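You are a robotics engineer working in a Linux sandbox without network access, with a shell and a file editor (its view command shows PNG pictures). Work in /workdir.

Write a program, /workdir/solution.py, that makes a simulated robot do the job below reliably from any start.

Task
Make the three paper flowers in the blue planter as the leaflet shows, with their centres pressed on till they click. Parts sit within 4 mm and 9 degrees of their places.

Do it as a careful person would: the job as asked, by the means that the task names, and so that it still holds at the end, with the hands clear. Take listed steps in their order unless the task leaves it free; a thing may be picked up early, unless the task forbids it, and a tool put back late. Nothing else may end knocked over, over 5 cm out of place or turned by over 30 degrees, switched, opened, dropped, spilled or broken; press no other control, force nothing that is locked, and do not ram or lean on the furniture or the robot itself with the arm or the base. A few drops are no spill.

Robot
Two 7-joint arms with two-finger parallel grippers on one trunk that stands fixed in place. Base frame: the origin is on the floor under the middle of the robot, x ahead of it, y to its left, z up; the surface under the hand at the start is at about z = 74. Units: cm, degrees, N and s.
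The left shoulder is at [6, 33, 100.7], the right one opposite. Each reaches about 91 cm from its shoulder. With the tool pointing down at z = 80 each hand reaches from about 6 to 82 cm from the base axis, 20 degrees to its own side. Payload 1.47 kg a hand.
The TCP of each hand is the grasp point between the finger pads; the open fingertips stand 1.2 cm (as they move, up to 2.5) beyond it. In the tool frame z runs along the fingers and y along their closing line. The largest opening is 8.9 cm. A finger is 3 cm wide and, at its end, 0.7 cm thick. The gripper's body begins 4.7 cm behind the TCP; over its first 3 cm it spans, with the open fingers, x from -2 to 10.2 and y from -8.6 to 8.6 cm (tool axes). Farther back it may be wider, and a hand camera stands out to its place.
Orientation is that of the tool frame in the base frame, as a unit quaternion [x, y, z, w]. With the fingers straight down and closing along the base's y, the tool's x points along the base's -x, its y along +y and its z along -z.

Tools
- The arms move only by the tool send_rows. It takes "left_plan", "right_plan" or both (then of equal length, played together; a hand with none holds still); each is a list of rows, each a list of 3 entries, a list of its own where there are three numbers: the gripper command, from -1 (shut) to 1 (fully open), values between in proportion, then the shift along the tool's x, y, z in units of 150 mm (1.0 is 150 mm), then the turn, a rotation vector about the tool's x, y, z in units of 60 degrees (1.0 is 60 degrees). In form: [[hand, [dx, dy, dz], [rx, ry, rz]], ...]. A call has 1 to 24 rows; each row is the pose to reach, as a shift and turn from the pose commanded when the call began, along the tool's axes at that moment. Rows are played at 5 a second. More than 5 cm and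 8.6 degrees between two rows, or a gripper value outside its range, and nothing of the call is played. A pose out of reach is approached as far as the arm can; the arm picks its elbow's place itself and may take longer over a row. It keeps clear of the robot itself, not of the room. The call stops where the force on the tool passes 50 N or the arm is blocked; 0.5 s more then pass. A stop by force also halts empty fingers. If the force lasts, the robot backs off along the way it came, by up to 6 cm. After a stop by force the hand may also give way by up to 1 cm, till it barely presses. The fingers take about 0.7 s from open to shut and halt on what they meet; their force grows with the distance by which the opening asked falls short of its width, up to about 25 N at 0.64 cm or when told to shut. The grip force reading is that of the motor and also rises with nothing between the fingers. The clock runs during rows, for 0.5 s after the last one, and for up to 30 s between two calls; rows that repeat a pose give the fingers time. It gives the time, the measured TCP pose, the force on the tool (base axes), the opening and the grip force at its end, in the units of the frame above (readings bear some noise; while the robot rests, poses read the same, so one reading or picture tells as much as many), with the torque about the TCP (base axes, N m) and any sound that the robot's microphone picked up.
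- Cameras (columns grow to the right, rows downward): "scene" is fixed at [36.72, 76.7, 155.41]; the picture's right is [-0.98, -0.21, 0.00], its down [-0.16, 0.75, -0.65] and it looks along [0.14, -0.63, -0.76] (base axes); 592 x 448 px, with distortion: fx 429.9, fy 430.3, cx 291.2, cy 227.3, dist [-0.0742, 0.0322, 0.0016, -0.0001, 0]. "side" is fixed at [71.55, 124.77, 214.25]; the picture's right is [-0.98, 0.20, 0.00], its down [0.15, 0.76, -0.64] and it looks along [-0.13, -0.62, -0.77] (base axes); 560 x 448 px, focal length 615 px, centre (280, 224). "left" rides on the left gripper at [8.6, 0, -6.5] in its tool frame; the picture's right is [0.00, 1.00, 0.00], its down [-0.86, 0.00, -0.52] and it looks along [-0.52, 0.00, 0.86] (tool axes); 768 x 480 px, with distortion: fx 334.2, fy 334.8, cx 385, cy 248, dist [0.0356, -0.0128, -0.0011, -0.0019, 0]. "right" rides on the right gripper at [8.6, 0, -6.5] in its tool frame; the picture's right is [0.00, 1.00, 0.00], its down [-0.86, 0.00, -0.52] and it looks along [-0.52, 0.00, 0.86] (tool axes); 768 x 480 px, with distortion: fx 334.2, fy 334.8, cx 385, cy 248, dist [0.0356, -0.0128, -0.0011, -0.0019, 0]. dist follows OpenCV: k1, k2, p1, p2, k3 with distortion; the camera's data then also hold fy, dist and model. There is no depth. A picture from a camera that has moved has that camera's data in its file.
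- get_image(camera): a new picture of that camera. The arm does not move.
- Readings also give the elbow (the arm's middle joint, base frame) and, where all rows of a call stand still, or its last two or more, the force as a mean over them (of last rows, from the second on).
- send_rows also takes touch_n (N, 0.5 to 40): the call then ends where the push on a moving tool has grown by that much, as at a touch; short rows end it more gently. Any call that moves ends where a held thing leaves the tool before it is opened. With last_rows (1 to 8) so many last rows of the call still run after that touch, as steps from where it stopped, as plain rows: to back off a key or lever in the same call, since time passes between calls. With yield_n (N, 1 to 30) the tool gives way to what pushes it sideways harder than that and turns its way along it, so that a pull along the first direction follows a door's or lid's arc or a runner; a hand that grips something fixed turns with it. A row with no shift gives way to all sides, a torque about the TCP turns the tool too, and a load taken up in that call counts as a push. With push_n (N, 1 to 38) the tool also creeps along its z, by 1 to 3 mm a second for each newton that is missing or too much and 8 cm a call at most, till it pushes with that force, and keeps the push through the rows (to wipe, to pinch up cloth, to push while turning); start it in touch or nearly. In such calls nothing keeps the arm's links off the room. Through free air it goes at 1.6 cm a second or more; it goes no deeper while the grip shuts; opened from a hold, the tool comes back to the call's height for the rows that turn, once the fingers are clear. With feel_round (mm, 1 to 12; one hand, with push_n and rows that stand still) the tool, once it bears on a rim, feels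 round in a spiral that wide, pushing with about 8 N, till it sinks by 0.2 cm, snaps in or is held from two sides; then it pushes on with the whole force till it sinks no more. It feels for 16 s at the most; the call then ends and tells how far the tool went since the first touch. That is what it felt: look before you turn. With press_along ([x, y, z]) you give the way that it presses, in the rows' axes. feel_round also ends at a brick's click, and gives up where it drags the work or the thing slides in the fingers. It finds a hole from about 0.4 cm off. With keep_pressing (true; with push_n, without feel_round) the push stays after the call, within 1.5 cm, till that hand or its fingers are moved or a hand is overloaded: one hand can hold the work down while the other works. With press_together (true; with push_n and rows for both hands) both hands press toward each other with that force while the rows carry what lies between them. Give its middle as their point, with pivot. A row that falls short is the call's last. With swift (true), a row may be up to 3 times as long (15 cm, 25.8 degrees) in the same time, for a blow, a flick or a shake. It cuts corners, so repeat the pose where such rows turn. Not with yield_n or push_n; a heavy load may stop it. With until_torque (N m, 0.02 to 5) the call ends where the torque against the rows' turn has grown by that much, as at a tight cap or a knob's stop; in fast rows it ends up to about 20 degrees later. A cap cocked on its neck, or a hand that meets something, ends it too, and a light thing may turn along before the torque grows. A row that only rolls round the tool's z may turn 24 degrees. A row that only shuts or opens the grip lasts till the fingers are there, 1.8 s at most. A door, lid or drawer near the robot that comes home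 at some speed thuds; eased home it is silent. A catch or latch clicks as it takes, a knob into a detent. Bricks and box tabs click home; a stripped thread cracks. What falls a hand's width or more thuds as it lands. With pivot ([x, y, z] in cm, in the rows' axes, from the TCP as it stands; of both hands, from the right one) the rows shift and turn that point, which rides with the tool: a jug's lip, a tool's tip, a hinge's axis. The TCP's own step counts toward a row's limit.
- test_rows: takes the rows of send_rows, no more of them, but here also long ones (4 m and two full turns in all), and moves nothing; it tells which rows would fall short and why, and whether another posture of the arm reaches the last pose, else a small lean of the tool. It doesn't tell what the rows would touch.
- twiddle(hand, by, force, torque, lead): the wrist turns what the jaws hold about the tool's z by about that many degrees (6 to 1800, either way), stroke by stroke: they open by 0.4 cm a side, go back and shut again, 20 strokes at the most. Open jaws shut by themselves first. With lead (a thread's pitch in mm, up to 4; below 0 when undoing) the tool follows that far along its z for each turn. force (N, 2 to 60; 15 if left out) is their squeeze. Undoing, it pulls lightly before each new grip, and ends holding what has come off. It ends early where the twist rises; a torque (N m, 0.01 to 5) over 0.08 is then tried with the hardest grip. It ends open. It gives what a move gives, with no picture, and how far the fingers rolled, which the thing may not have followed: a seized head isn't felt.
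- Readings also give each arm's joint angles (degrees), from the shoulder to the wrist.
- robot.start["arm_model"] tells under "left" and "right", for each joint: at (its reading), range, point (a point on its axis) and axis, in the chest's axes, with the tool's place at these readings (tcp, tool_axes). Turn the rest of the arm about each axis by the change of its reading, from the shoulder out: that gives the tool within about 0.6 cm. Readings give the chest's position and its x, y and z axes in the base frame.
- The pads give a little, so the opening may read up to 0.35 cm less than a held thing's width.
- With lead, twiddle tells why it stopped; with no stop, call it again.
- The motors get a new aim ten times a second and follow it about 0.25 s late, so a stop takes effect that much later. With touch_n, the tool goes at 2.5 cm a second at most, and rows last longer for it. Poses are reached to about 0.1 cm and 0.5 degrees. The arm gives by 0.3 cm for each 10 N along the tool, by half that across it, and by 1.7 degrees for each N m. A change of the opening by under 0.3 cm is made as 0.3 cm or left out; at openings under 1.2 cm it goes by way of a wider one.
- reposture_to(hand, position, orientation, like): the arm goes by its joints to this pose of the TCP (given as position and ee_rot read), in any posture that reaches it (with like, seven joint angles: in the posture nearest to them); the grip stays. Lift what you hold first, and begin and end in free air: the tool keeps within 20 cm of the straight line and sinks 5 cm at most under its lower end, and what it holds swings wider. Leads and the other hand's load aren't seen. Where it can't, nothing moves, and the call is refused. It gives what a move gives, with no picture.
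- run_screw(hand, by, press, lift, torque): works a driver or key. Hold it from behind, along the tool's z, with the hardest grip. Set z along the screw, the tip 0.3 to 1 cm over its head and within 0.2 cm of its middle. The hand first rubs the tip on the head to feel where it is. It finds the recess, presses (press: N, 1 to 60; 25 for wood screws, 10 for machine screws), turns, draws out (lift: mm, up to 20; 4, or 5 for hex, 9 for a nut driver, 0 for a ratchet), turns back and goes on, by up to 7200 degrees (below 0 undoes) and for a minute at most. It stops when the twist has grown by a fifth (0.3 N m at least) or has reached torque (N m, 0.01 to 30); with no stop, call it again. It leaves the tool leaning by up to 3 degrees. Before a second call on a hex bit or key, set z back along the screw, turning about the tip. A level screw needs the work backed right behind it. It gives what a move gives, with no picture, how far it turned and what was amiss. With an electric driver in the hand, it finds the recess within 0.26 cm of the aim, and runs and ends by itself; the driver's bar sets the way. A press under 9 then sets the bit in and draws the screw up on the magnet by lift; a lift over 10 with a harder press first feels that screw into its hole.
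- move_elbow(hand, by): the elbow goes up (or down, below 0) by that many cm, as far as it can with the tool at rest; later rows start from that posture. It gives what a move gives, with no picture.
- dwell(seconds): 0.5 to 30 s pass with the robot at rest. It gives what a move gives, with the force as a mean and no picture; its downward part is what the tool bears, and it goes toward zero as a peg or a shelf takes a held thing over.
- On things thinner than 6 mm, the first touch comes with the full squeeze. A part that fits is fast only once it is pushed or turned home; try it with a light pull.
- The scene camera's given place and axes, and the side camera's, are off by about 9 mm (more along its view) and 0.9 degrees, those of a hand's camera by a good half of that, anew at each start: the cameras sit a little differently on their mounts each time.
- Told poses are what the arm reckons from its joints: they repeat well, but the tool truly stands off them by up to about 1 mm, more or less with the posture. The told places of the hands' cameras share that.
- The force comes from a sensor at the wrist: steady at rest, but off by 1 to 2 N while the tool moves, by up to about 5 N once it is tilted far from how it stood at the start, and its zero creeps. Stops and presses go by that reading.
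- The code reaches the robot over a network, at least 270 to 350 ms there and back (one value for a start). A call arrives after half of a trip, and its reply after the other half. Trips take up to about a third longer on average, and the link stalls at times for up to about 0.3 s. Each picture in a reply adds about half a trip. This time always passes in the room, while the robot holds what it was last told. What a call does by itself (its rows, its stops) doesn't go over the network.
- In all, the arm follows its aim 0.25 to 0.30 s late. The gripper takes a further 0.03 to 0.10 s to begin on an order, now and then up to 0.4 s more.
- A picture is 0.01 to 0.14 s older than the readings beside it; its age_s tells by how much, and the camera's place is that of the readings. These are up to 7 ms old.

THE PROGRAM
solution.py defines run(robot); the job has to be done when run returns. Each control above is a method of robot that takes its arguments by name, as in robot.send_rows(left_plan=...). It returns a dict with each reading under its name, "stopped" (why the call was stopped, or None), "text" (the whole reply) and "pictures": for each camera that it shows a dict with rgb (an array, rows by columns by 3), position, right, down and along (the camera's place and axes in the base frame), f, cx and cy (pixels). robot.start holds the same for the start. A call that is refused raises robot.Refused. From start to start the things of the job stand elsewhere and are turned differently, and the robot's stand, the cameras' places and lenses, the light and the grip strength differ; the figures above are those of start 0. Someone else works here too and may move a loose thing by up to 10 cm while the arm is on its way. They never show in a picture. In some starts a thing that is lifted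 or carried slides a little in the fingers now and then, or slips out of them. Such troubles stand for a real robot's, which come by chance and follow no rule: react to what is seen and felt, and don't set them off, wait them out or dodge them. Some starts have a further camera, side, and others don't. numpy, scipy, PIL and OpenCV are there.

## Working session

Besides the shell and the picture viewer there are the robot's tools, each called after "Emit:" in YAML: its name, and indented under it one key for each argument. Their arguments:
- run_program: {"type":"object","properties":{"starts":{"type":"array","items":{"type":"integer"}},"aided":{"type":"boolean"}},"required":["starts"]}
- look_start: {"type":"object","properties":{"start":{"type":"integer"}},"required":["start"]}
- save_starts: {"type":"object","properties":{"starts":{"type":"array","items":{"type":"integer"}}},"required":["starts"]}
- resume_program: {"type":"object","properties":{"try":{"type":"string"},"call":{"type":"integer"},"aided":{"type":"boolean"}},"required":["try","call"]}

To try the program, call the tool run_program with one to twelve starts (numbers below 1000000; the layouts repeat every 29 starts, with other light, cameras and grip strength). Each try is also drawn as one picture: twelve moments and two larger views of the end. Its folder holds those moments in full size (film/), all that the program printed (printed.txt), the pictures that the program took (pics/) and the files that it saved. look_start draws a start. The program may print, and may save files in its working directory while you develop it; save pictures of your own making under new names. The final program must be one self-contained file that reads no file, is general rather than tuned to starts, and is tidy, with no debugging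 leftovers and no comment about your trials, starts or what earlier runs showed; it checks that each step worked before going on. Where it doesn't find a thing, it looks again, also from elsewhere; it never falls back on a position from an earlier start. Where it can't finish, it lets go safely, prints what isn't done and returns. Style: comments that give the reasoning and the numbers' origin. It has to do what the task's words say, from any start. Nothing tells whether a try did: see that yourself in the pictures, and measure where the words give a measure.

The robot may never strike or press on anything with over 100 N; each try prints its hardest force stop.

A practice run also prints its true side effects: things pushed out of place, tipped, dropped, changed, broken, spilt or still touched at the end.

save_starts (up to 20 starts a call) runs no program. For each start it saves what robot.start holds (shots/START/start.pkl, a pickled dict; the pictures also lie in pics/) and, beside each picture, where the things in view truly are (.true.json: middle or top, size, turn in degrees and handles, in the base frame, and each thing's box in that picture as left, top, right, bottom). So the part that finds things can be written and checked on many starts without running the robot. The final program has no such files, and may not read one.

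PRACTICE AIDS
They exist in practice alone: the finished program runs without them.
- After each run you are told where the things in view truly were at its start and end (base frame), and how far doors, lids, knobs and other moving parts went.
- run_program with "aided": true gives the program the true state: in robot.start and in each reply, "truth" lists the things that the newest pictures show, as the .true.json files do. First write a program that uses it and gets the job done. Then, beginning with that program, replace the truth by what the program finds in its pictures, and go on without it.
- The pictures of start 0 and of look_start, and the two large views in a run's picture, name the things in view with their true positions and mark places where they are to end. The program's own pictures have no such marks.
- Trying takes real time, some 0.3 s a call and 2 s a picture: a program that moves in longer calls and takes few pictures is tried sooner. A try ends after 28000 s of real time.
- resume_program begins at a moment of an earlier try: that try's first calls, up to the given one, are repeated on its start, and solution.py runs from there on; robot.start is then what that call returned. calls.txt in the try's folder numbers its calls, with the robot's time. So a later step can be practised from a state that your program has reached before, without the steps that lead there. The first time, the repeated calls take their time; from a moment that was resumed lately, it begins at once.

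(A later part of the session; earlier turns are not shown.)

```bash
cd /workdir/w; cat src/f_bench.py
```

```text
# ---------------------------------------------------------------- the table and what is on it

KIT = {(SHORT, "green"): 2, (TALL, "green"): 1, (LEAF, "green"): 3, (LARGE, "pink"): 2, (LARGE, "purple"): 1,
       (SMALL, "white"): 2, (SMALL, "orange"): 1, (CENTRE, "yellow"): 3}

# How far a thing may be from where it is expected: along its x, y, z, and about them.
ROUGH = np.array([1, 1, 1, 25, 25, 25.0])
LOOSE = np.array([0.5, 0.5, 0.3, 5, 5, 10.0])
STANDING = np.array([0.5, 0.5, 0.05, 0.5, 0.5, 1.0])
LEVEL = np.array([0.7, 0.7, 0.5, 0.1, 0.1, 10.0])
MISFIT = 0.3   # right poses leave a tenth or so of the silhouette unexplained, wrong ones over a third


def aimed(point, axes, sight):
    """The tool pose with these axes that has a point at this place in its camera's frame."""
    return frame(point - axes @ apply(CAMERA_IN_TOOL, sight), axes)


class Bench:
    """What is known of the table, and the means to look at it."""

    def __init__(self, robot):
        readings = dict(robot.start)
        self.arms = [Arm(robot, name, readings) for name in ("right", "left")]
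        self.planter = Thing(PLANTER, "pale blue", np.eye(4))
        self.things = []
        self.slips = 0
        # Until the table has been seen, the hands stay higher than a stem in its socket.
        self.room = grid(np.arange(48, 100, 3.0), np.arange(-70, 70, 3.0), [TABLE + 19]).reshape(-1, 3)

    def other(self, arm):
        return self.arms[arm is self.arms[0]]

    def home(self, arm):
        """High in front of its own shoulder, out of the other arm's way."""
        return frame((arm.shoulder[0] + 26, arm.shoulder[1] + 2 * arm.side, TABLE + 28), leaning(180, 0))

    def cloud(self, arm, without=(), parked=True):
        """Everything that this arm must not touch, with the other arm at home or where it is now."""
        other = self.other(arm)
        return np.vstack([self.room, arm_cloud(other, other.solve(self.home(other)) if parked else other.joints)]
                         + [thing.cloud for thing in self.things if thing is not arm.load and thing not in without])

    def forget(self, thing):
        self.things.remove(thing)

    def dropped(self, arm):
        """Whether the load is gone: the fingers are told to shut, and do so only then."""
        if arm.load is None or arm.gap > 0.25:
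            return False
        print(f"The {arm.load} slipped from the fingers.")
        self.forget(arm.load)
        self.slips += 1
        arm.load = None
        return True

    def check_grip(self, arm):
        if self.dropped(arm):
            raise Trouble("the hand is empty")

    def park(self, arm):
        """Take an arm home, with less room than usual rather than not at all."""
        if norm(arm.pose - self.home(arm)) > 1:
            cloud = self.cloud(arm, parked=False)
            if not any(Route(arm, cloud, margin).follow(self.home(arm)) for margin in (ROOMY, ROOMY / 2)):
                raise Trouble(f"no way home for the {arm.name} arm")

    def reach(self, arm, goal):
        """Bring an arm to a pose, by way of its home if need be; False if there is no way."""
        self.park(self.other(arm))
        route, home = Route(arm, self.cloud(arm)), self.home(arm)
        there = route.follow(goal)
        if not there and route.plan(goal, (home, arm.solve(home))):
            self.park(arm)
            there = route.follow(goal)
        self.check_grip(arm)
        return there

    def travel(self, arm, goal):
        if not self.reach(arm, goal):
            raise Trouble(f"no free way for the {arm.name} arm")

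    def look(self, arm):
        """Take a picture for the work in hand. If it shows wood where the planter's top should be, nothing
        near the planter is safe to do. The beige band on its sides rules out a test of the whole box."""
        view = arm.look()
        top = apply(self.planter.pose, grid(np.arange(-11.5, 12), np.linspace(-2.2, 2.2, 6), [PLANTER.height])[:, :, 0])
        wood = view.bare * view.unhidden(self.hiders(self.planter, view))
        if view.sample(wood, view.project(top), cv2.INTER_NEAREST).mean() > 0.07:
            self.follow_planter(arm)
            raise Trouble("the planter is not where it was")
        return view

    def visit(self, arm, choices):
        """For each list of poses, take a picture from the first one that the arm can get to."""
        route, views = Route(arm, self.cloud(arm)), []
        for poses in choices:
            if any(route.roomy(pose, ROOMY) and self.reach(arm, pose) for pose in poses):
                views.append(arm.look())
        return views

    def far_side(self, arm, point):
        """The yaw that puts the camera on the side away from the shoulder, the middle of the wrist's range."""
        return heading(point - arm.shoulder) + 180

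    def overview(self, arm, shift=0):
        """Pictures straight down from 38 cm, each 85 cm wide, over this arm's half of the table.
        The last is from home: it shows the near edge, which the fingers hide in the others."""
        points = [np.array([x + shift, (y + shift) * arm.side, TABLE + 27])
                  for x, y in ((48, 8), (72, 14), (70, 38), (54, 46), (46, 30))]
        return self.visit(arm, [[frame(point + lift * UP, leaning(self.far_side(arm, point), pitch))
                                 for lift in (0, 4) for pitch in (-35, -25, -45)] for point in points] + [[self.home(arm)]])

    def circle_planter(self, arm):
        """Seven pictures of the planter's holes, with the hand turned in as different ways as it can be."""
        route, top = Route(arm, self.cloud(arm)), self.hole(0)
        poses = []
        for turn, pitch in itertools.product(range(-135, 136, 15), (-55, -30, -5)):
            axes = leaning(self.far_side(arm, top) + turn, pitch)
            choices = (aimed(top, axes, (0, -0.2 * distance, distance)) for distance in (27, 31, 35, 39))
            poses += [(turn, pose) for pose in itertools.islice((p for p in choices if route.roomy(p, ROOMY)), 1)]
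        chosen = poses[:1]
        while len(chosen) < min(7, len(poses)):
            chosen.append(max(poses, key=lambda new: min(norm(new[1][:3, :3] - old[:3, :3]) for _, old in chosen)))
        return self.visit(arm, [[pose] for _, pose in sorted(chosen, key=lambda choice: choice[0])])

    def viewpoints(self, arm, thing, axes):
        """Two tool poses with these axes from which a thing shows well from different sides; or none.
        They are 17 cm from it if there is room, as from there the least of it is hidden."""
        route, marks = Route(arm, self.cloud(arm)), apply(thing.pose, thing.kind.marks)
        options, slant = [], 0.55 if thing.kind in STEMS else 0.38   # from straight above, a stem shows little
        for distance in (17, 20, 24, 28, 33):
            for sight in circle(slant * distance, distance, 12):
                pose = aimed(marks.mean(0), axes, sight)
                view = arm.view.imagined(pose)
                shown = view.sample(view.unhidden(self.hiders(thing, view)), view.project(marks)[None]).mean()
                if shown > 0.6 and route.roomy(pose, 1.3):
                    options.append((shown - 0.02 * distance, sight / distance, pose))
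            if sum(worth > 0.9 - 0.02 * distance for worth, *_ in options) > 4:
                break
        pairs = [(a[0] + b[0] + min(norm(a[1] - b[1]), 0.7), a[2], b[2])
                 for a, b in itertools.combinations(options, 2) if norm(a[1] - b[1]) > 0.3]
        return max(pairs, key=lambda pair: pair[0], default=())[1:]

    def sightings(self, arm, thing, axes):
        """Pairs of pictures of a thing from above, each from other places. The first is taken by this arm, with
        the hand turned as it will be for the work, if that can be done: the errors of that posture then cancel."""
        yaw = heading(axes[:, 1]) - 90
        turns = (0, 35, -35, 70, -70, 120, -120, 180)
        for arm, pitches in itertools.product((arm, self.other(arm)), ((-35, -15), (-55, 5))):
            for turn, pitch in itertools.product(turns, pitches):
                poses = sorted(self.viewpoints(arm, thing, leaning(yaw + turn, pitch)), key=lambda pose: norm(pose - arm.pose))
                views = [self.look(arm) for pose in poses if self.reach(arm, pose)]
                if len(views) == 2:
                    yield views
        raise Trouble(f"no place from which to look at the {thing}")

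    def stereo(self, arm, thing, axes):
        return next(self.sightings(arm, thing, axes))

    def hole(self, along):
        return apply(self.planter.pose, (along, 0, PLANTER.height))

    def measure_table_colour(self, arm, views):
        points = grid(np.arange(30, 75.0), np.arange(-45, 45.0), [TABLE])[:, :, 0]
        tones = np.vstack([chroma(view.sample(view.rgb, view.project(points)))
                           [view.sample(view.unhidden(), view.project(points)) > 0] for view in views])
        middle = np.median(tones, axis=0)
        table = (norm(tones[:, :2] - middle[:2], axis=1) < 0.15) & (np.abs(tones[:, 2] - middle[2] + 0.2) < 0.4)
        arm.table_colour = np.median(tones[table], axis=0) * np.float32([1, 1, 1, 0])

    def calibrate(self, arm, views):
        """Bundle adjustment of the camera's seat and the planter's place on the holes seen from all round."""
        for _ in range(2):   # the second pass finds the holes that the first, rough seat missed
            found = [(view, along, find_hole(view, self.hole(along))) for view in views for along in HOLES]
            found = [(view, along, view.project(point)) for view, along, point in found if point is not None]
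            if len(found) < 10:
                return False
            before = self.planter.pose

            def residual(values):
                arm.mount = frame(values[:3], rotation(values[3:6]))
                arm.offset = UP * values[6]
                self.planter.pose = before @ frame((*values[7:9], 0)) @ spin(values[9])
                misses = [view.project(self.hole(along)) - pixel for view, along, pixel in found]
                return np.concatenate([*misses, values[:6] * 0.4])   # the seat is off by some 6 mm and 0.6 degrees

            result = least_squares(residual, np.zeros(10), loss="soft_l1", f_scale=0.5)
            misses = residual(result.x)[:-6]
        arm.trust(arm.look())
        return np.percentile(np.abs(misses), 85) < 0.8

    def hiders(self, thing, view):
        """The shapes (kind, pose) that may stand before a thing in a view, or be mistaken for it."""
        return [(other.shape, view.tool @ view.hold if other is view.load else other.pose)
                for other in self.things if other is not thing
                and (other is view.load or other.colour == thing.colour
                     or other.top > thing.top + 0.4 and thing is not view.load)]

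    def patches(self, thing, views, margin=0.6, cell=0.06):
        return [Patch(view, thing.shape, thing.colour, thing.pose, self.hiders(thing, view), margin, cell)
                for view in views]

    def best_patches(self, thing, views, count=4, **options):
        """The cut-outs of the views that show the thing wholly and from near."""
        patches = self.patches(thing, [view for view in views if view.frames(thing.middle)], **options)
        worth = []
        for patch in patches:
            drawn = patch.draw(thing.pose)
            weight = patch.weight + patch.hub
            seen = (patch.seen * weight * cv2.dilate(drawn, disc(0.6 / patch.cell))).sum()
            shown = min((drawn * weight).sum(), 1.3 * seen) / (drawn.sum() + 1) * patch.view.frames(thing.cloud).mean()
            worth.append(shown ** 3 / norm(patch.view.camera[:3, 3] - thing.middle) * (shown > 0.4))
        return [patches[i] for i in np.argsort(worth)[::-1][:count] if worth[i] > 0]

    def make_out(self, thing, views):
        """Find how a roughly placed part lies: flat, askew on some edge, on its side or upside down."""
        kind = thing.kind
        patches = self.best_patches(thing, views, margin=1.6, cell=0.1)
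        if len(patches) < 2:
            return False
        middle = frame(thing.middle, thing.pose[:3, :3] if kind in STEMS else rotation(UP * heading(thing.pose[:, 0])))
        ways = [(turn, LEVEL if kind is CENTRE else ROUGH) for turn in ((0, 0, 0), (180, 0, 0))]
        if kind is CENTRE:   # its outline tells too little of a tilt, so it is only tried in the ways it can rest
            ways += [(turn_of(spin(yaw)[:3, :3] @ rotation([90, 0, 0])), LEVEL * [1, 1, 1, 1, 1, 3]) for yaw in range(0, 360, 60)]
        elif kind not in STEMS:
            ways += [(turn, ROUGH) for turn in [(25, 0, 0), (-25, 0, 0), (0, 25, 0), (0, -25, 0)]
                     + [(90, 0, 0), (-90, 0, 0)] * (kind is LEAF)]
        fits = [fit(patches, kind, middle @ frame(axes=rotation(turn)) @ frame(-kind.middle), spread, joint=middle)
                for turn, spread in ways]
        # Most parts stand upright, so another way of lying has to fit clearly better.
        thing.pose = min(fits, key=lambda found: found[1] * (1 if found[0][2, 2] > 0.7 else 1.15))[0]
        return self.locate(thing, [patch.view for patch in patches])

    def refine(self, thing, views, spread, joint=None):
        """Fit a thing to these views; if it is not there, leave it as it was and return False."""
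        before = thing.pose
        for margin, cell in ((1.5, 0.12), (0.6, 0.06)):
            patches = self.patches(thing, views, margin, cell)
            thing.pose = fit(patches, thing.kind, before, spread, thing.pose, joint)[0]
        thing.misfit = misfit(patches, thing.pose)
        if thing.misfit > MISFIT:
            thing.pose = before
        return thing.misfit <= MISFIT

    def locate(self, thing, views):
        """Refine the pose of a part that rests on the table, or of a stem that stands on its board."""
        spread = LEVEL if thing.kind is CENTRE else STANDING if thing.sunk else LOOSE
        return self.refine(thing, views, spread, frame(thing.middle)) and not (thing.sunk and abs(thing.pose[2, 3] - TABLE - BOARD) > 1)

    def place_planter(self, pose):
        """Set the planter level on the table at this pose, with its flowers."""
        change = frame((*pose[:2, 3], TABLE)) @ spin(heading(pose[:, 0])) @ inverse(self.planter.pose)
        for thing in [self.planter] + [thing for thing in self.things if thing.flower is not None]:
            thing.pose = rigid(change @ thing.pose)

    def find_planter(self, views):
        """Place the planter roughly. Only blue and wood have a vote, as flowers may stand over it."""
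        votes = Map(views, TABLE + PLANTER.height).votes
        blue, wood = votes[NAMES.index("blue")], votes[NAMES.index("wood")]
        for pose in Map.matches(blue / (blue + wood + 0.1), PLANTER, 0.3, 1):
            self.place_planter(pose @ spin(180 * (pose[:, 0] @ self.planter.pose[:, 0] < 0)))
            return True
        return False

    def follow_planter(self, arm):
        """See whether the planter has been moved, by the outline of its top."""
        before, views = self.planter.pose, self.circle_planter(arm)
        found = self.find_planter(views + self.overview(arm))
        for _ in range(2):   # the flowers that mask it are better placed the second time
            top = Thing(PLANTER.above(PLANTER.height), "blue", self.planter.pose)
            found = found and self.refine(top, views, STANDING * [2, 2, 1, 0.1, 0.1, 5])
            self.place_planter(top.pose)
        if found and np.abs(apply(self.planter.pose, PLANTER.points) - apply(before, PLANTER.points)).max() > 0.3:
            print("The planter has been moved.")
            return True
        self.place_planter(before)
        return False

    def shapes(self, level=TABLE):
        """The known things that could hide a part on this level, or be mistaken for it. Above the
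        table, what the part may be lying on is left out, unless it has the colour that is sought."""
        sought = {colour for kind, colour in KIT if self.missing(kind, colour)}
        return [(thing.shape, thing.pose) for thing in self.things if all(thing is not arm.load for arm in self.arms)
                and (level < TABLE + 3 or thing.top > level + 1 or thing.colour in sought)]

    def find_stems(self, views):
        """Standing stems are the thin columns that are green at every height."""
        green = np.mean([Map(views, TABLE + z, self.shapes()).share("green") for z in (4.5, 6.5, 8.5, 10.5)], axis=0)
        options = []
        for pose in Map.matches(green, Kind("shaft", [circle(0.45, 0)]), 0.4, 5):
            stem = Thing(TALL, "green", shifted(pose, UP * BOARD))
            stem.sunk = SOCKET_HEIGHT
            patches = self.best_patches(stem, views, 6, margin=1.0, cell=0.1)
            fits = []
            for kind in STEMS if len(patches) > 1 else ():
                for patch in patches:
                    patch.shape = kind.above(stem.sunk)
                fits.append((*fit(patches, kind, stem.pose, STANDING), kind))
            options += [(cost / sum(found[1] for found in fits), stem, kind, fitted, patches) for fitted, cost, kind in fits]
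        # The stem whose length is plainest gets its name first; a doubtful one takes the name that is left.
        for doubt, stem, kind, fitted, patches in sorted(options, key=lambda option: option[0]):
            if doubt < 0.6 and stem not in self.things and self.missing(kind, "green"):
                stem.kind, stem.pose = kind, fitted
                if self.locate(stem, [patch.view for patch in patches]):
                    self.things += [stem, Thing(SOCKET, "wood", frame(stem.pose[:3, 3]))]

    def find_fallen_stems(self, views):
        """A stem that lies or leans is a rod of green in space; its collar tells which end is the foot."""
        heights = TABLE + np.arange(0.6, 10, 0.6)
        maps = (Map(views, z, self.shapes(z)) for z in heights)
        blobs, count = ndimage.label([(level.share("green") > 0.7) & (level.count > 1) for level in maps], np.ones((3, 3, 3)))
        for label in np.argsort(-np.bincount(blobs.ravel())[1:])[:3] + 1:
            layer, i, j = np.nonzero(blobs == label)
            points = np.column_stack([Map.XY[i, j], heights[layer]])
            axis = np.linalg.svd(points - points.mean(0), full_matrices=False)[2][0]
            along = (points - points.mean(0)) @ axis
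            middle = points.mean(0) + axis * (along.min() + along.max()) / 2
            for kind in sorted(STEMS, key=lambda kind: abs(kind.height - TIP - np.ptp(along))):
                stem = Thing(kind, "green", frame(middle, tipped(axis)) @ frame(-kind.middle))
                if np.ptp(along) > 5 and self.missing(kind, "green") and self.make_out(stem, views):
                    self.things.append(stem)
                    break

    def missing(self, kind, colour):
        return KIT[kind, colour] - sum(thing.kind is kind and thing.colour == colour for thing in self.things)

    def find_flat_parts(self, views, floor, ground):
        """Match the parts' top views on one level. ground marks the cells that a part may lie among."""
        level = Map(views, floor + 0.8, self.shapes(floor + 0.8))
        for kind, colour in KIT:
            if kind in STEMS or not self.missing(kind, colour):
                continue
            for pose in Map.matches(level.share(colour), kind, 0.25, self.missing(kind, colour) + 3):
                around = np.abs(norm(Map.XY - pose[:2, 3], axis=-1) - kind.span - 1.5) < 1
                thing = Thing(kind, colour, shifted(pose, UP * (floor - TABLE)))
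                if self.missing(kind, colour) and ground[around].mean() > 0.5 and self.make_out(thing, views):
                    self.things.append(thing)

    def find_parts(self, views):
        """Add the parts that these views show and that are not yet known."""
        if any(self.missing(kind, "green") for kind in STEMS):
            self.find_stems(views)
        # A part lies on wood or by the planter, unlike the flowers printed on the leaflet.
        near_planter = Map.footprint(PLANTER, self.planter.pose, 5.0)
        self.find_flat_parts(views, TABLE + BOARD / 2, Map.bare(views, TABLE + BOARD / 2) | near_planter)
        # One that was dropped may also lie on the planter, on its leaves or on its petals.
        for floor in np.arange(self.planter.top + 0.5, max(thing.top for thing in self.things) + 1, 2.0):
            if any(self.missing(*part) for part in KIT):
                self.find_flat_parts(views, floor, near_planter)
        if any(self.missing(kind, "green") for kind in STEMS):
            self.find_fallen_stems(views)

    def map_room(self, views):
        """Carve away the space through which some view saw the table. What remains, and is no part
        of the job, is furniture or wall: the leaflet, the tin, the basket, and whatever they hide."""
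        levels = np.arange(0.5, 30, 2.5)
        solid = np.array([~Map.bare(views, TABLE + z) for z in levels])
        for thing in self.things:
            solid[0] &= ~Map.footprint(thing.kind, thing.pose, 3.0 if thing is self.planter else 1.5)
        solid[0] = ndimage.binary_opening(solid[0], disc(1.5 / Map.CELL)) & (Map.XY[..., 0] > 33)
        solid[0] = ndimage.binary_closing(np.pad(solid[0], 9, "edge"), disc(2 / Map.CELL))[9:-9, 9:-9]
        columns = np.cumprod(solid, axis=0)[:, ::5, ::5] > 0
        columns = np.concatenate([columns[:1], columns, *[columns[-1:]] * 12])   # walls go on upwards
        skin = columns & ~ndimage.binary_erosion(columns, border_value=1)
        layer, i, j = np.nonzero(skin)
        self.room = np.column_stack([Map.XY[::5, ::5][i, j], TABLE + levels[0] + 2.5 * layer])

    def survey(self):
        """Look over the table, calibrate both cameras, and find the parts and the furniture."""
        views = {arm: [arm.view] + self.overview(arm) for arm in self.arms}
        for arm in self.arms:
            self.measure_table_colour(arm, views[arm])
        for arm in self.arms[::-1]:
            for attempt in range(3):
                if self.find_planter(views[arm]):
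                    views[arm] += self.circle_planter(arm)
                    if self.calibrate(arm, views[arm]):
                        break
                views[arm] = self.overview(arm, 3 * attempt - 3)
            else:
                raise Trouble(f"the {arm.name} camera does not show the planter's holes")
        self.things = [self.planter]
        views = sum(views.values(), [])
        self.find_parts(views)
        for arm in self.arms:
            if any(self.missing(*part) for part in KIT):
                views += self.overview(arm, 5)
                self.find_parts(views)
        self.map_room(views)

    def search(self, kind, colour):
        """Look over the table for a part whose place is not known, from somewhere else each time."""
        views = []
        for shift, arm in itertools.product((0, None, 5, -5), self.arms[::-1] if kind in (*STEMS, LARGE) else self.arms):
            if not self.missing(kind, colour):
                return
            views += self.circle_planter(arm) if shift is None else self.overview(arm, shift)
            self.find_parts(views)
```

```bash
cd /workdir/w; cat src/g_grasp.py
```

```text
# ---------------------------------------------------------------- grasps

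# The leaflet's steps, each with the parts for the holes in the order of HOLES.
STEPS = [[(SHORT, "green"), (SHORT, "green"), (TALL, "green")], [(LEAF, "green")] * 3,
         [(LARGE, "pink"), (LARGE, "pink"), (LARGE, "purple")],
         [(SMALL, "white"), (SMALL, "white"), (SMALL, "orange")], [(CENTRE, "yellow")] * 3]
# In the leaflet the leaves point 35 degrees left of the planter's length, and one petal of each ring along it.
YAW = {LEAF: 35.0}
# Where the hubs come to rest, over the top of the green shaft.
STACK = {LARGE: 0.0, SMALL: 1.15, CENTRE: 2.5}
# The pads' corners go this far over a hub's foot: as low as the petals let them.
PINCH = {LEAF: 0.35, LARGE: 0.5, SMALL: 0.65, CENTRE: 0.35}
STEM_GRIP = 4.4          # below the tip, so that the pads bear on the shaft
PITCHES = (-58, 32)      # on the table, beyond these the hand's back or its camera would touch
SNUG = 0.9               # the least clearance for slow, straight moves
ASKEW = 10.0             # a part tilted by more is laid flat before it is mounted

# berth is the tool's axes at the flower, or None if the part is only to be laid down again.
Grasp = collections.namedtuple("Grasp", "cost arm yaw pitch berth")


def opening_for(kind):
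    """Petals rise outwards, so the fingers get deepest on a ring if they only just pass its hub."""
    return 2 * kind.radius + (0.6 if kind.folds else 1.9 if kind in STEMS else 1.1)


def hover(kind):
    """How high over its way in a part is brought before it is looked at. A stem may have slid 4 cm on the way."""
    return 4.5 if kind in STEMS else 2.5


def waist(kind):
    """The point of a part's axis that is held."""
    return UP * (kind.height - STEM_GRIP if kind in STEMS else 0.8)


def grasp_pose(thing, yaw, pitch):
    """A standing stem is held with the middle of the pads, all else with their lowest corners."""
    kind, axes = thing.kind, leaning(yaw, pitch)
    point = apply(thing.pose, waist(kind))
    if kind in STEMS and thing.tilt < 45:
        return frame(point - axes @ (0, 0, 0.6), axes)
    floor = max(apply(thing.pose, kind.points)[:, 2].min(), TABLE)
    if thing.tilt < 45:
        corner = 1.3 * np.clip(lean(inverse(frame(axes=axes)) @ thing.pose) / 20, -1, 1)
        pose = frame(apply(thing.pose, UP * PINCH[kind]) - axes @ (corner, 0, 2.5), axes)
        return shifted(pose, UP * max(0, floor + 0.22 - apply(pose, [(-1.5, 0, 2.5), (1.5, 0, 2.5)])[:, 2].min()))
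    # A part that is to be turned over is held as far from the corner as the table allows, or else the other
    # corner would stand out below it afterwards. For that, only the top 6 mm of an upturned hub are held.
    point = apply(thing.pose, UP * 0.58) if thing.tilt > 135 else point + 0.2 * axes[:, 2]
    corner = max(-0.4, 1.5 - (point[2] - floor - 0.12) / max(np.sin(np.radians(abs(pitch))), 0.1))
    return frame(point - axes @ (corner * np.sign(pitch), 0, 2.5), axes)


def squared(kind, hold):
    """A part's pose in the tool once the jaws have centred it and set its axis square to them."""
    axis = hold[:3, 2]
    about = np.cross(axis, axis * [1, 0, 1])
    axes = rotation(about / (norm(about) + 1e-9) * angle_between(axis, axis * [1, 0, 1])) @ hold[:3, :3]
    return frame(apply(hold, waist(kind)) * [1, 0, 1] - axes @ waist(kind), axes)


def lean(hold):
    """The pitch of the hand at which the part in it is upright."""
    return -np.degrees(np.arctan2(hold[0, 2], -hold[2, 2]))


def resting_pitch(kind, hold):
    """The pitch at which to set a part down, and how far that leaves it from upright. A part that is
    let go within 35 degrees of upright falls on its foot; else it is turned as far as the hand can."""
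    if kind in STEMS:   # it would not stay standing, so it is laid flat
        return np.clip(lean(hold) - 90 * np.sign(lean(hold)), *PITCHES), 45
    left = lean(hold) - np.clip(lean(hold), *PITCHES)
    if kind is CENTRE and 35 < abs(left) < 85:   # from there it would tumble over, but on its side it stays put
        left = 85 * np.sign(left)
    return lean(hold) - left, abs(left)


def awkwardness(thing, pose, pitch):
    """How badly a grasp suits the part's shape; None if it cannot work."""
    kind, closing = thing.kind, pose[:3, 1] @ thing.pose[:3, :3]
    skew = np.degrees(np.arcsin(min(abs(closing[2]), 1)))
    if skew > 20:
        return None
    cost = skew / 6 + 3 * sum(abs(pose[:3, 1] @ failed[:, 1]) > 0.9 for failed in thing.failed)
    if kind in (LEAF, SMALL):   # between two petals the fingers get deeper
        cost += (1 + np.cos(np.radians(kind.folds * heading(closing)))) * (1.2 if kind is LEAF else 0.5)
    best = -22 if kind in STEMS else -37 * (thing.tilt < 45)
    return cost + abs((lean(inverse(pose) @ thing.pose) if thing.tilt < 45 else pitch / 3) - best) / 12


class Planner(Bench):
    """Chooses the arm and the hand's turn for taking a part and for putting it in its place."""

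    def flower(self, along):
        """What is mounted over a hole, from the stem up."""
        return sorted((thing for thing in self.things if thing.flower == along), key=lambda thing: thing.pose[2, 3])

    def seat(self, kind, along):
        """The pose of a part in the finished flower, if the stem stands upright."""
        stem = STEPS[0][HOLES.index(along)][0]
        height = 0 if kind in STEMS else COLLAR if kind is LEAF else stem.height - TIP + STACK[kind]
        return self.planter.pose @ frame((along, 0, PLANTER.height - HOLE_DEPTH + height)) @ spin(YAW.get(kind, 0))

    def way_in(self, kind, along):
        """How far a part goes down from where it enters to its seat."""
        stem = STEPS[0][HOLES.index(along)][0]
        return HOLE_DEPTH if kind in STEMS else self.seat(stem, along)[2, 3] + stem.height - self.seat(kind, along)[2, 3]

    def strain(self, arm, poses, gap, cloud, mate=None, load=None, least=SNUG):
        """The cost of working at these poses, which grows as room, reach and the wrist's turn run out."""
        room, elbow = 3.0, BENT
        for pose in poses:
            joints = arm.solve(pose)
            if joints is None:
                return np.inf
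            room, elbow = min(room, clearance(arm, pose, joints, gap, cloud, mate, load)), min(elbow, joints[3])
            if room < least:
                return np.inf
        return 1.5 * (3 - room) + (joints[6] / 110) ** 2 + BENT - elbow

    def berths(self, arm, thing, hold, along):
        """The ways (cost, the part's pose) in which an arm can put the part that it holds so on its seat."""
        kind, mates = thing.kind, [mate for mate in self.flower(along) if mate is not thing]
        cloud = self.cloud(arm, [thing, *mates] + [self.planter] * (kind in STEMS))
        mate = np.vstack([mate.cloud for mate in mates] + [self.planter.cloud])
        for turn in np.arange(0, 360, 360 / (kind.folds or 18)):
            seat = self.seat(kind, along) @ spin(turn)
            poses = [shifted(seat, UP * rise) @ inverse(hold) for rise in np.linspace(0, self.way_in(kind, along) + hover(kind) + 0.5, 3)]
            cost = self.strain(arm, poses, opening_for(kind), cloud, mate, (kind, hold))
            if cost < np.inf:
                yield cost, seat

    def mates(self, thing):
        """The points of a part, and of the flower that it is on."""
        return np.vstack([mate.cloud for mate in (self.flower(thing.flower) if thing.flower is not None else [thing])])

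    def headroom(self, thing, pose):
        """How far the tool must rise from a grasp for its fingertips to pass 3 cm over the part or its flower."""
        return self.mates(thing)[:, 2].max() + 3.0 - apply(pose, (0, 0, 2.5))[2]

    def grasps(self, thing, arms=None, least=SNUG):
        """The grasps (cost, arm, yaw, pitch) that leave this much room and have a way out, cheapest first."""
        kind, found, routes = thing.kind, [], {}
        pitches = ((PITCHES[0], -45, -30, 0, 15, PITCHES[1]) if thing.tilt > 45
                   else (-30, -20, -8) if kind in STEMS else (-55, -46, -38, -25, -8, 15))
        floor = thing.cloud[:, 2].min()
        for arm in arms or self.arms:
            cloud = self.cloud(arm, self.flower(thing.flower) if thing.flower is not None else [thing])
            routes[arm] = Route(arm, cloud)
            under = (cloud[:, 2] < floor + 0.6) & (floor > TABLE + 3)   # the pads may touch what a dropped part lies on
            cloud, mate = cloud[~under], np.vstack([self.mates(thing), cloud[under]])
            for yaw, pitch in itertools.product(range(0, 360, 15 if least >= SNUG else 5), pitches):
                pose = grasp_pose(thing, yaw, pitch)
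                cost = awkwardness(thing, pose, pitch)
                if cost is not None:
                    over = shifted(pose, UP * self.headroom(thing, pose))
                    cost += self.strain(arm, [pose, over], opening_for(kind), cloud, mate, least=least)
                    found += [(cost, arm, yaw, pitch, over)] * bool(cost < np.inf)
        for *grasp, over in sorted(found, key=lambda grasp: grasp[0]):
            if routes[grasp[1]].leads_out(over):
                yield grasp

    def cramped(self, thing):
        """Whether a loose part lies so near the planter that the flowers will be in the way of taking it."""
        if thing.kind in STEMS or norm(self.planter.cloud[:, :2] - thing.middle[:2], axis=1).min() > 12:
            return False
        now = self.things
        self.things = [other for other in now if other.kind not in STEMS]
        self.things += [Thing(kind, colour, self.seat(kind, along)) for step in STEPS[:3] for along, (kind, colour) in zip(HOLES, step)]
        cramped = next(self.grasps(thing, least=1.6), None) is None
        self.things = now
        return cramped

    def ready(self, thing):
        """Whether a part lies so that it can be held well enough for mounting."""
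        if thing.kind is CENTRE:   # one that is askew shows it by resting neither on the table nor on a board
            return thing.tilt < ASKEW and abs(abs(thing.pose[2, 3] - TABLE - BOARD / 2) - BOARD / 2) < 0.22
        return thing.kind in STEMS or thing.tilt < ASKEW

    def choose(self, thing, along, arms=None, least=SNUG):
        """The best grasp: one in which the part can go to its seat, or else one in which it can be laid down
        better; or None. As a last resort it may be with either arm, in finer turns and with half the room."""
        best, detour = Grasp(np.inf, None, 0, 0, None), 8.0
        for cost, arm, yaw, pitch in self.grasps(thing, arms, least):
            if cost >= best.cost:
                break
            hold = squared(thing.kind, inverse(grasp_pose(thing, yaw, pitch)) @ thing.pose)
            options = [(detour + resting_pitch(thing.kind, hold)[1] / 3, None)] * (not thing.sunk)
            if along is not None and self.ready(thing) and (thing.kind in STEMS or -50 < lean(hold) < -20):
                options += [(more, (seat @ inverse(hold))[:3, :3]) for more, seat in self.berths(arm, thing, hold, along)]
            for more, berth in options:
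                if cost + more < best.cost:
                    best = Grasp(cost + more, arm, yaw, pitch, berth)
        if best.arm is None and (arms or least == SNUG):
            return self.choose(thing, along, None, SNUG if arms else SNUG / 2)
        return best if best.arm else None

    def obstacle(self, thing):
        """A loose neighbour that can be taken, and without which this part could be taken too; or None."""
        now = self.things
        for other in now:
            if other is not thing and other.kind.bore and other.flower is None \
                    and norm(other.middle - thing.middle) < other.kind.span + thing.kind.height / 2 + 6:
                self.things = [rest for rest in now if rest is not other]
                helps = next(self.grasps(thing), None)
                self.things = now
                if helps and self.choose(other, None):
                    return other
        return None

    def dragging(self, thing):
        """The arm, and its shut fingertips' way for drawing a part into the open: clear of it, just over it,
        on it, and at the end of the stroke. The hand may lean to any side, so as to reach in under the flowers."""
        top = apply(thing.pose, waist(thing.kind))
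        top[2] += thing.kind.radius if 45 < thing.tilt < 135 else thing.kind.height / 2
        others = np.vstack([self.room] + [other.cloud for other in self.things if other is not thing])
        others = others[others[:, 2] < top[2] + 5, :2]
        outwards = sorted(circle(1, 0, 12), key=lambda way: -sum(
            min(norm(others - (top + way * far)[:2], axis=1).min(), 9) for far in (1.5, 3, 4.5)))[:3]
        clouds, options = {arm: self.cloud(arm, [thing]) for arm in self.arms}, []
        for arm, yaw, pitch, roll in itertools.product(self.arms, range(0, 360, 10), (15, 0, -15, -35), (0, 33, -33, 48, -48)):
            axes = leaning(yaw, pitch) @ rotation([roll, 0, 0])
            tip = -np.sign(np.round(axes[2], 3)) * (1.3, 0.6, 0) + UP * fingertip(0)   # the end that is lowest
            pose = frame(top + 0.2 * outwards[0] - axes @ tip, axes)
            if (joints := arm.solve(pose)) is not None:
                options.append((clearance(arm, pose, joints, 0, clouds[arm]) - max(0, BENT - joints[3]) / 30, arm, pose))
        options = sorted(options, key=lambda option: -option[0])[:20]
        for far, (room, arm, pose), way in itertools.product((4.0, 2.0), options, outwards):
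            shifts = (far / 2 * way + 2 * UP, 0.7 * UP, 0, far * way)
            poses = [shifted(pose, shift) for shift in shifts]
            if self.strain(arm, poses, 0, clouds[arm], least=np.clip(0.7 * room, 0.25, SNUG)) < np.inf \
                    and Route(arm, clouds[arm]).leads_out(poses[0]):
                return arm, poses
        raise Trouble(f"no way to get at the {thing}")

    def clearing(self, arm):
        """The tool pose at which to lay the load down: on the bare strip of table before the boards,
        which both arms reach from all sides, and as far from other things as may be."""
        thing, hold = arm.load, arm.hold
        pitch = resting_pitch(thing.kind, hold)[0]
        ends = np.vstack([apply(hold, thing.kind.points), corners(*finger_boxes(arm.gap)[0])])
        body = np.vstack([corners(*box) for box in HAND])   # if this would touch first, the load is let go a little higher
        cloud, options = self.cloud(arm), []
        for spot in grid([35.0, 38.0], np.arange(-24, 25, 4.0), [TABLE]).reshape(-1, 3):
            free = norm(cloud[cloud[:, 2] < TABLE + 20, :2] - spot[:2], axis=1).min()
            for yaw in range(0, 360, 30) if free > max(thing.kind.span, thing.kind.height / 3) + 2 else ():
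                axes = leaning(yaw, pitch)
                pose = frame(spot - axes @ apply(hold, thing.kind.middle) * [1, 1, 0] - (ends @ axes[2]).min() * UP, axes)
                pose[2, 3] = max(pose[2, 3], TABLE + BOARD + 1.0 - (body @ axes[2]).min())
                cost = self.strain(arm, [pose, shifted(pose, 6 * UP)], opening_for(thing.kind), cloud, load=(thing.kind, hold))
                if thing.kind in STEMS:   # with its tip towards this arm's side, the same arm can take it to stand it up
                    cost += 6 * (1 - arm.side * (axes @ hold[:3, 2])[1])
                options.append((cost + max(0, 14 - free) + abs(spot[1]) / 15 + norm(spot - thing.middle) / 20, pose))
        cost, pose = min(options, key=lambda option: option[0], default=(np.inf, None))
        if cost == np.inf:
            raise Trouble(f"no room to lay down the {thing}")
        return pose
```

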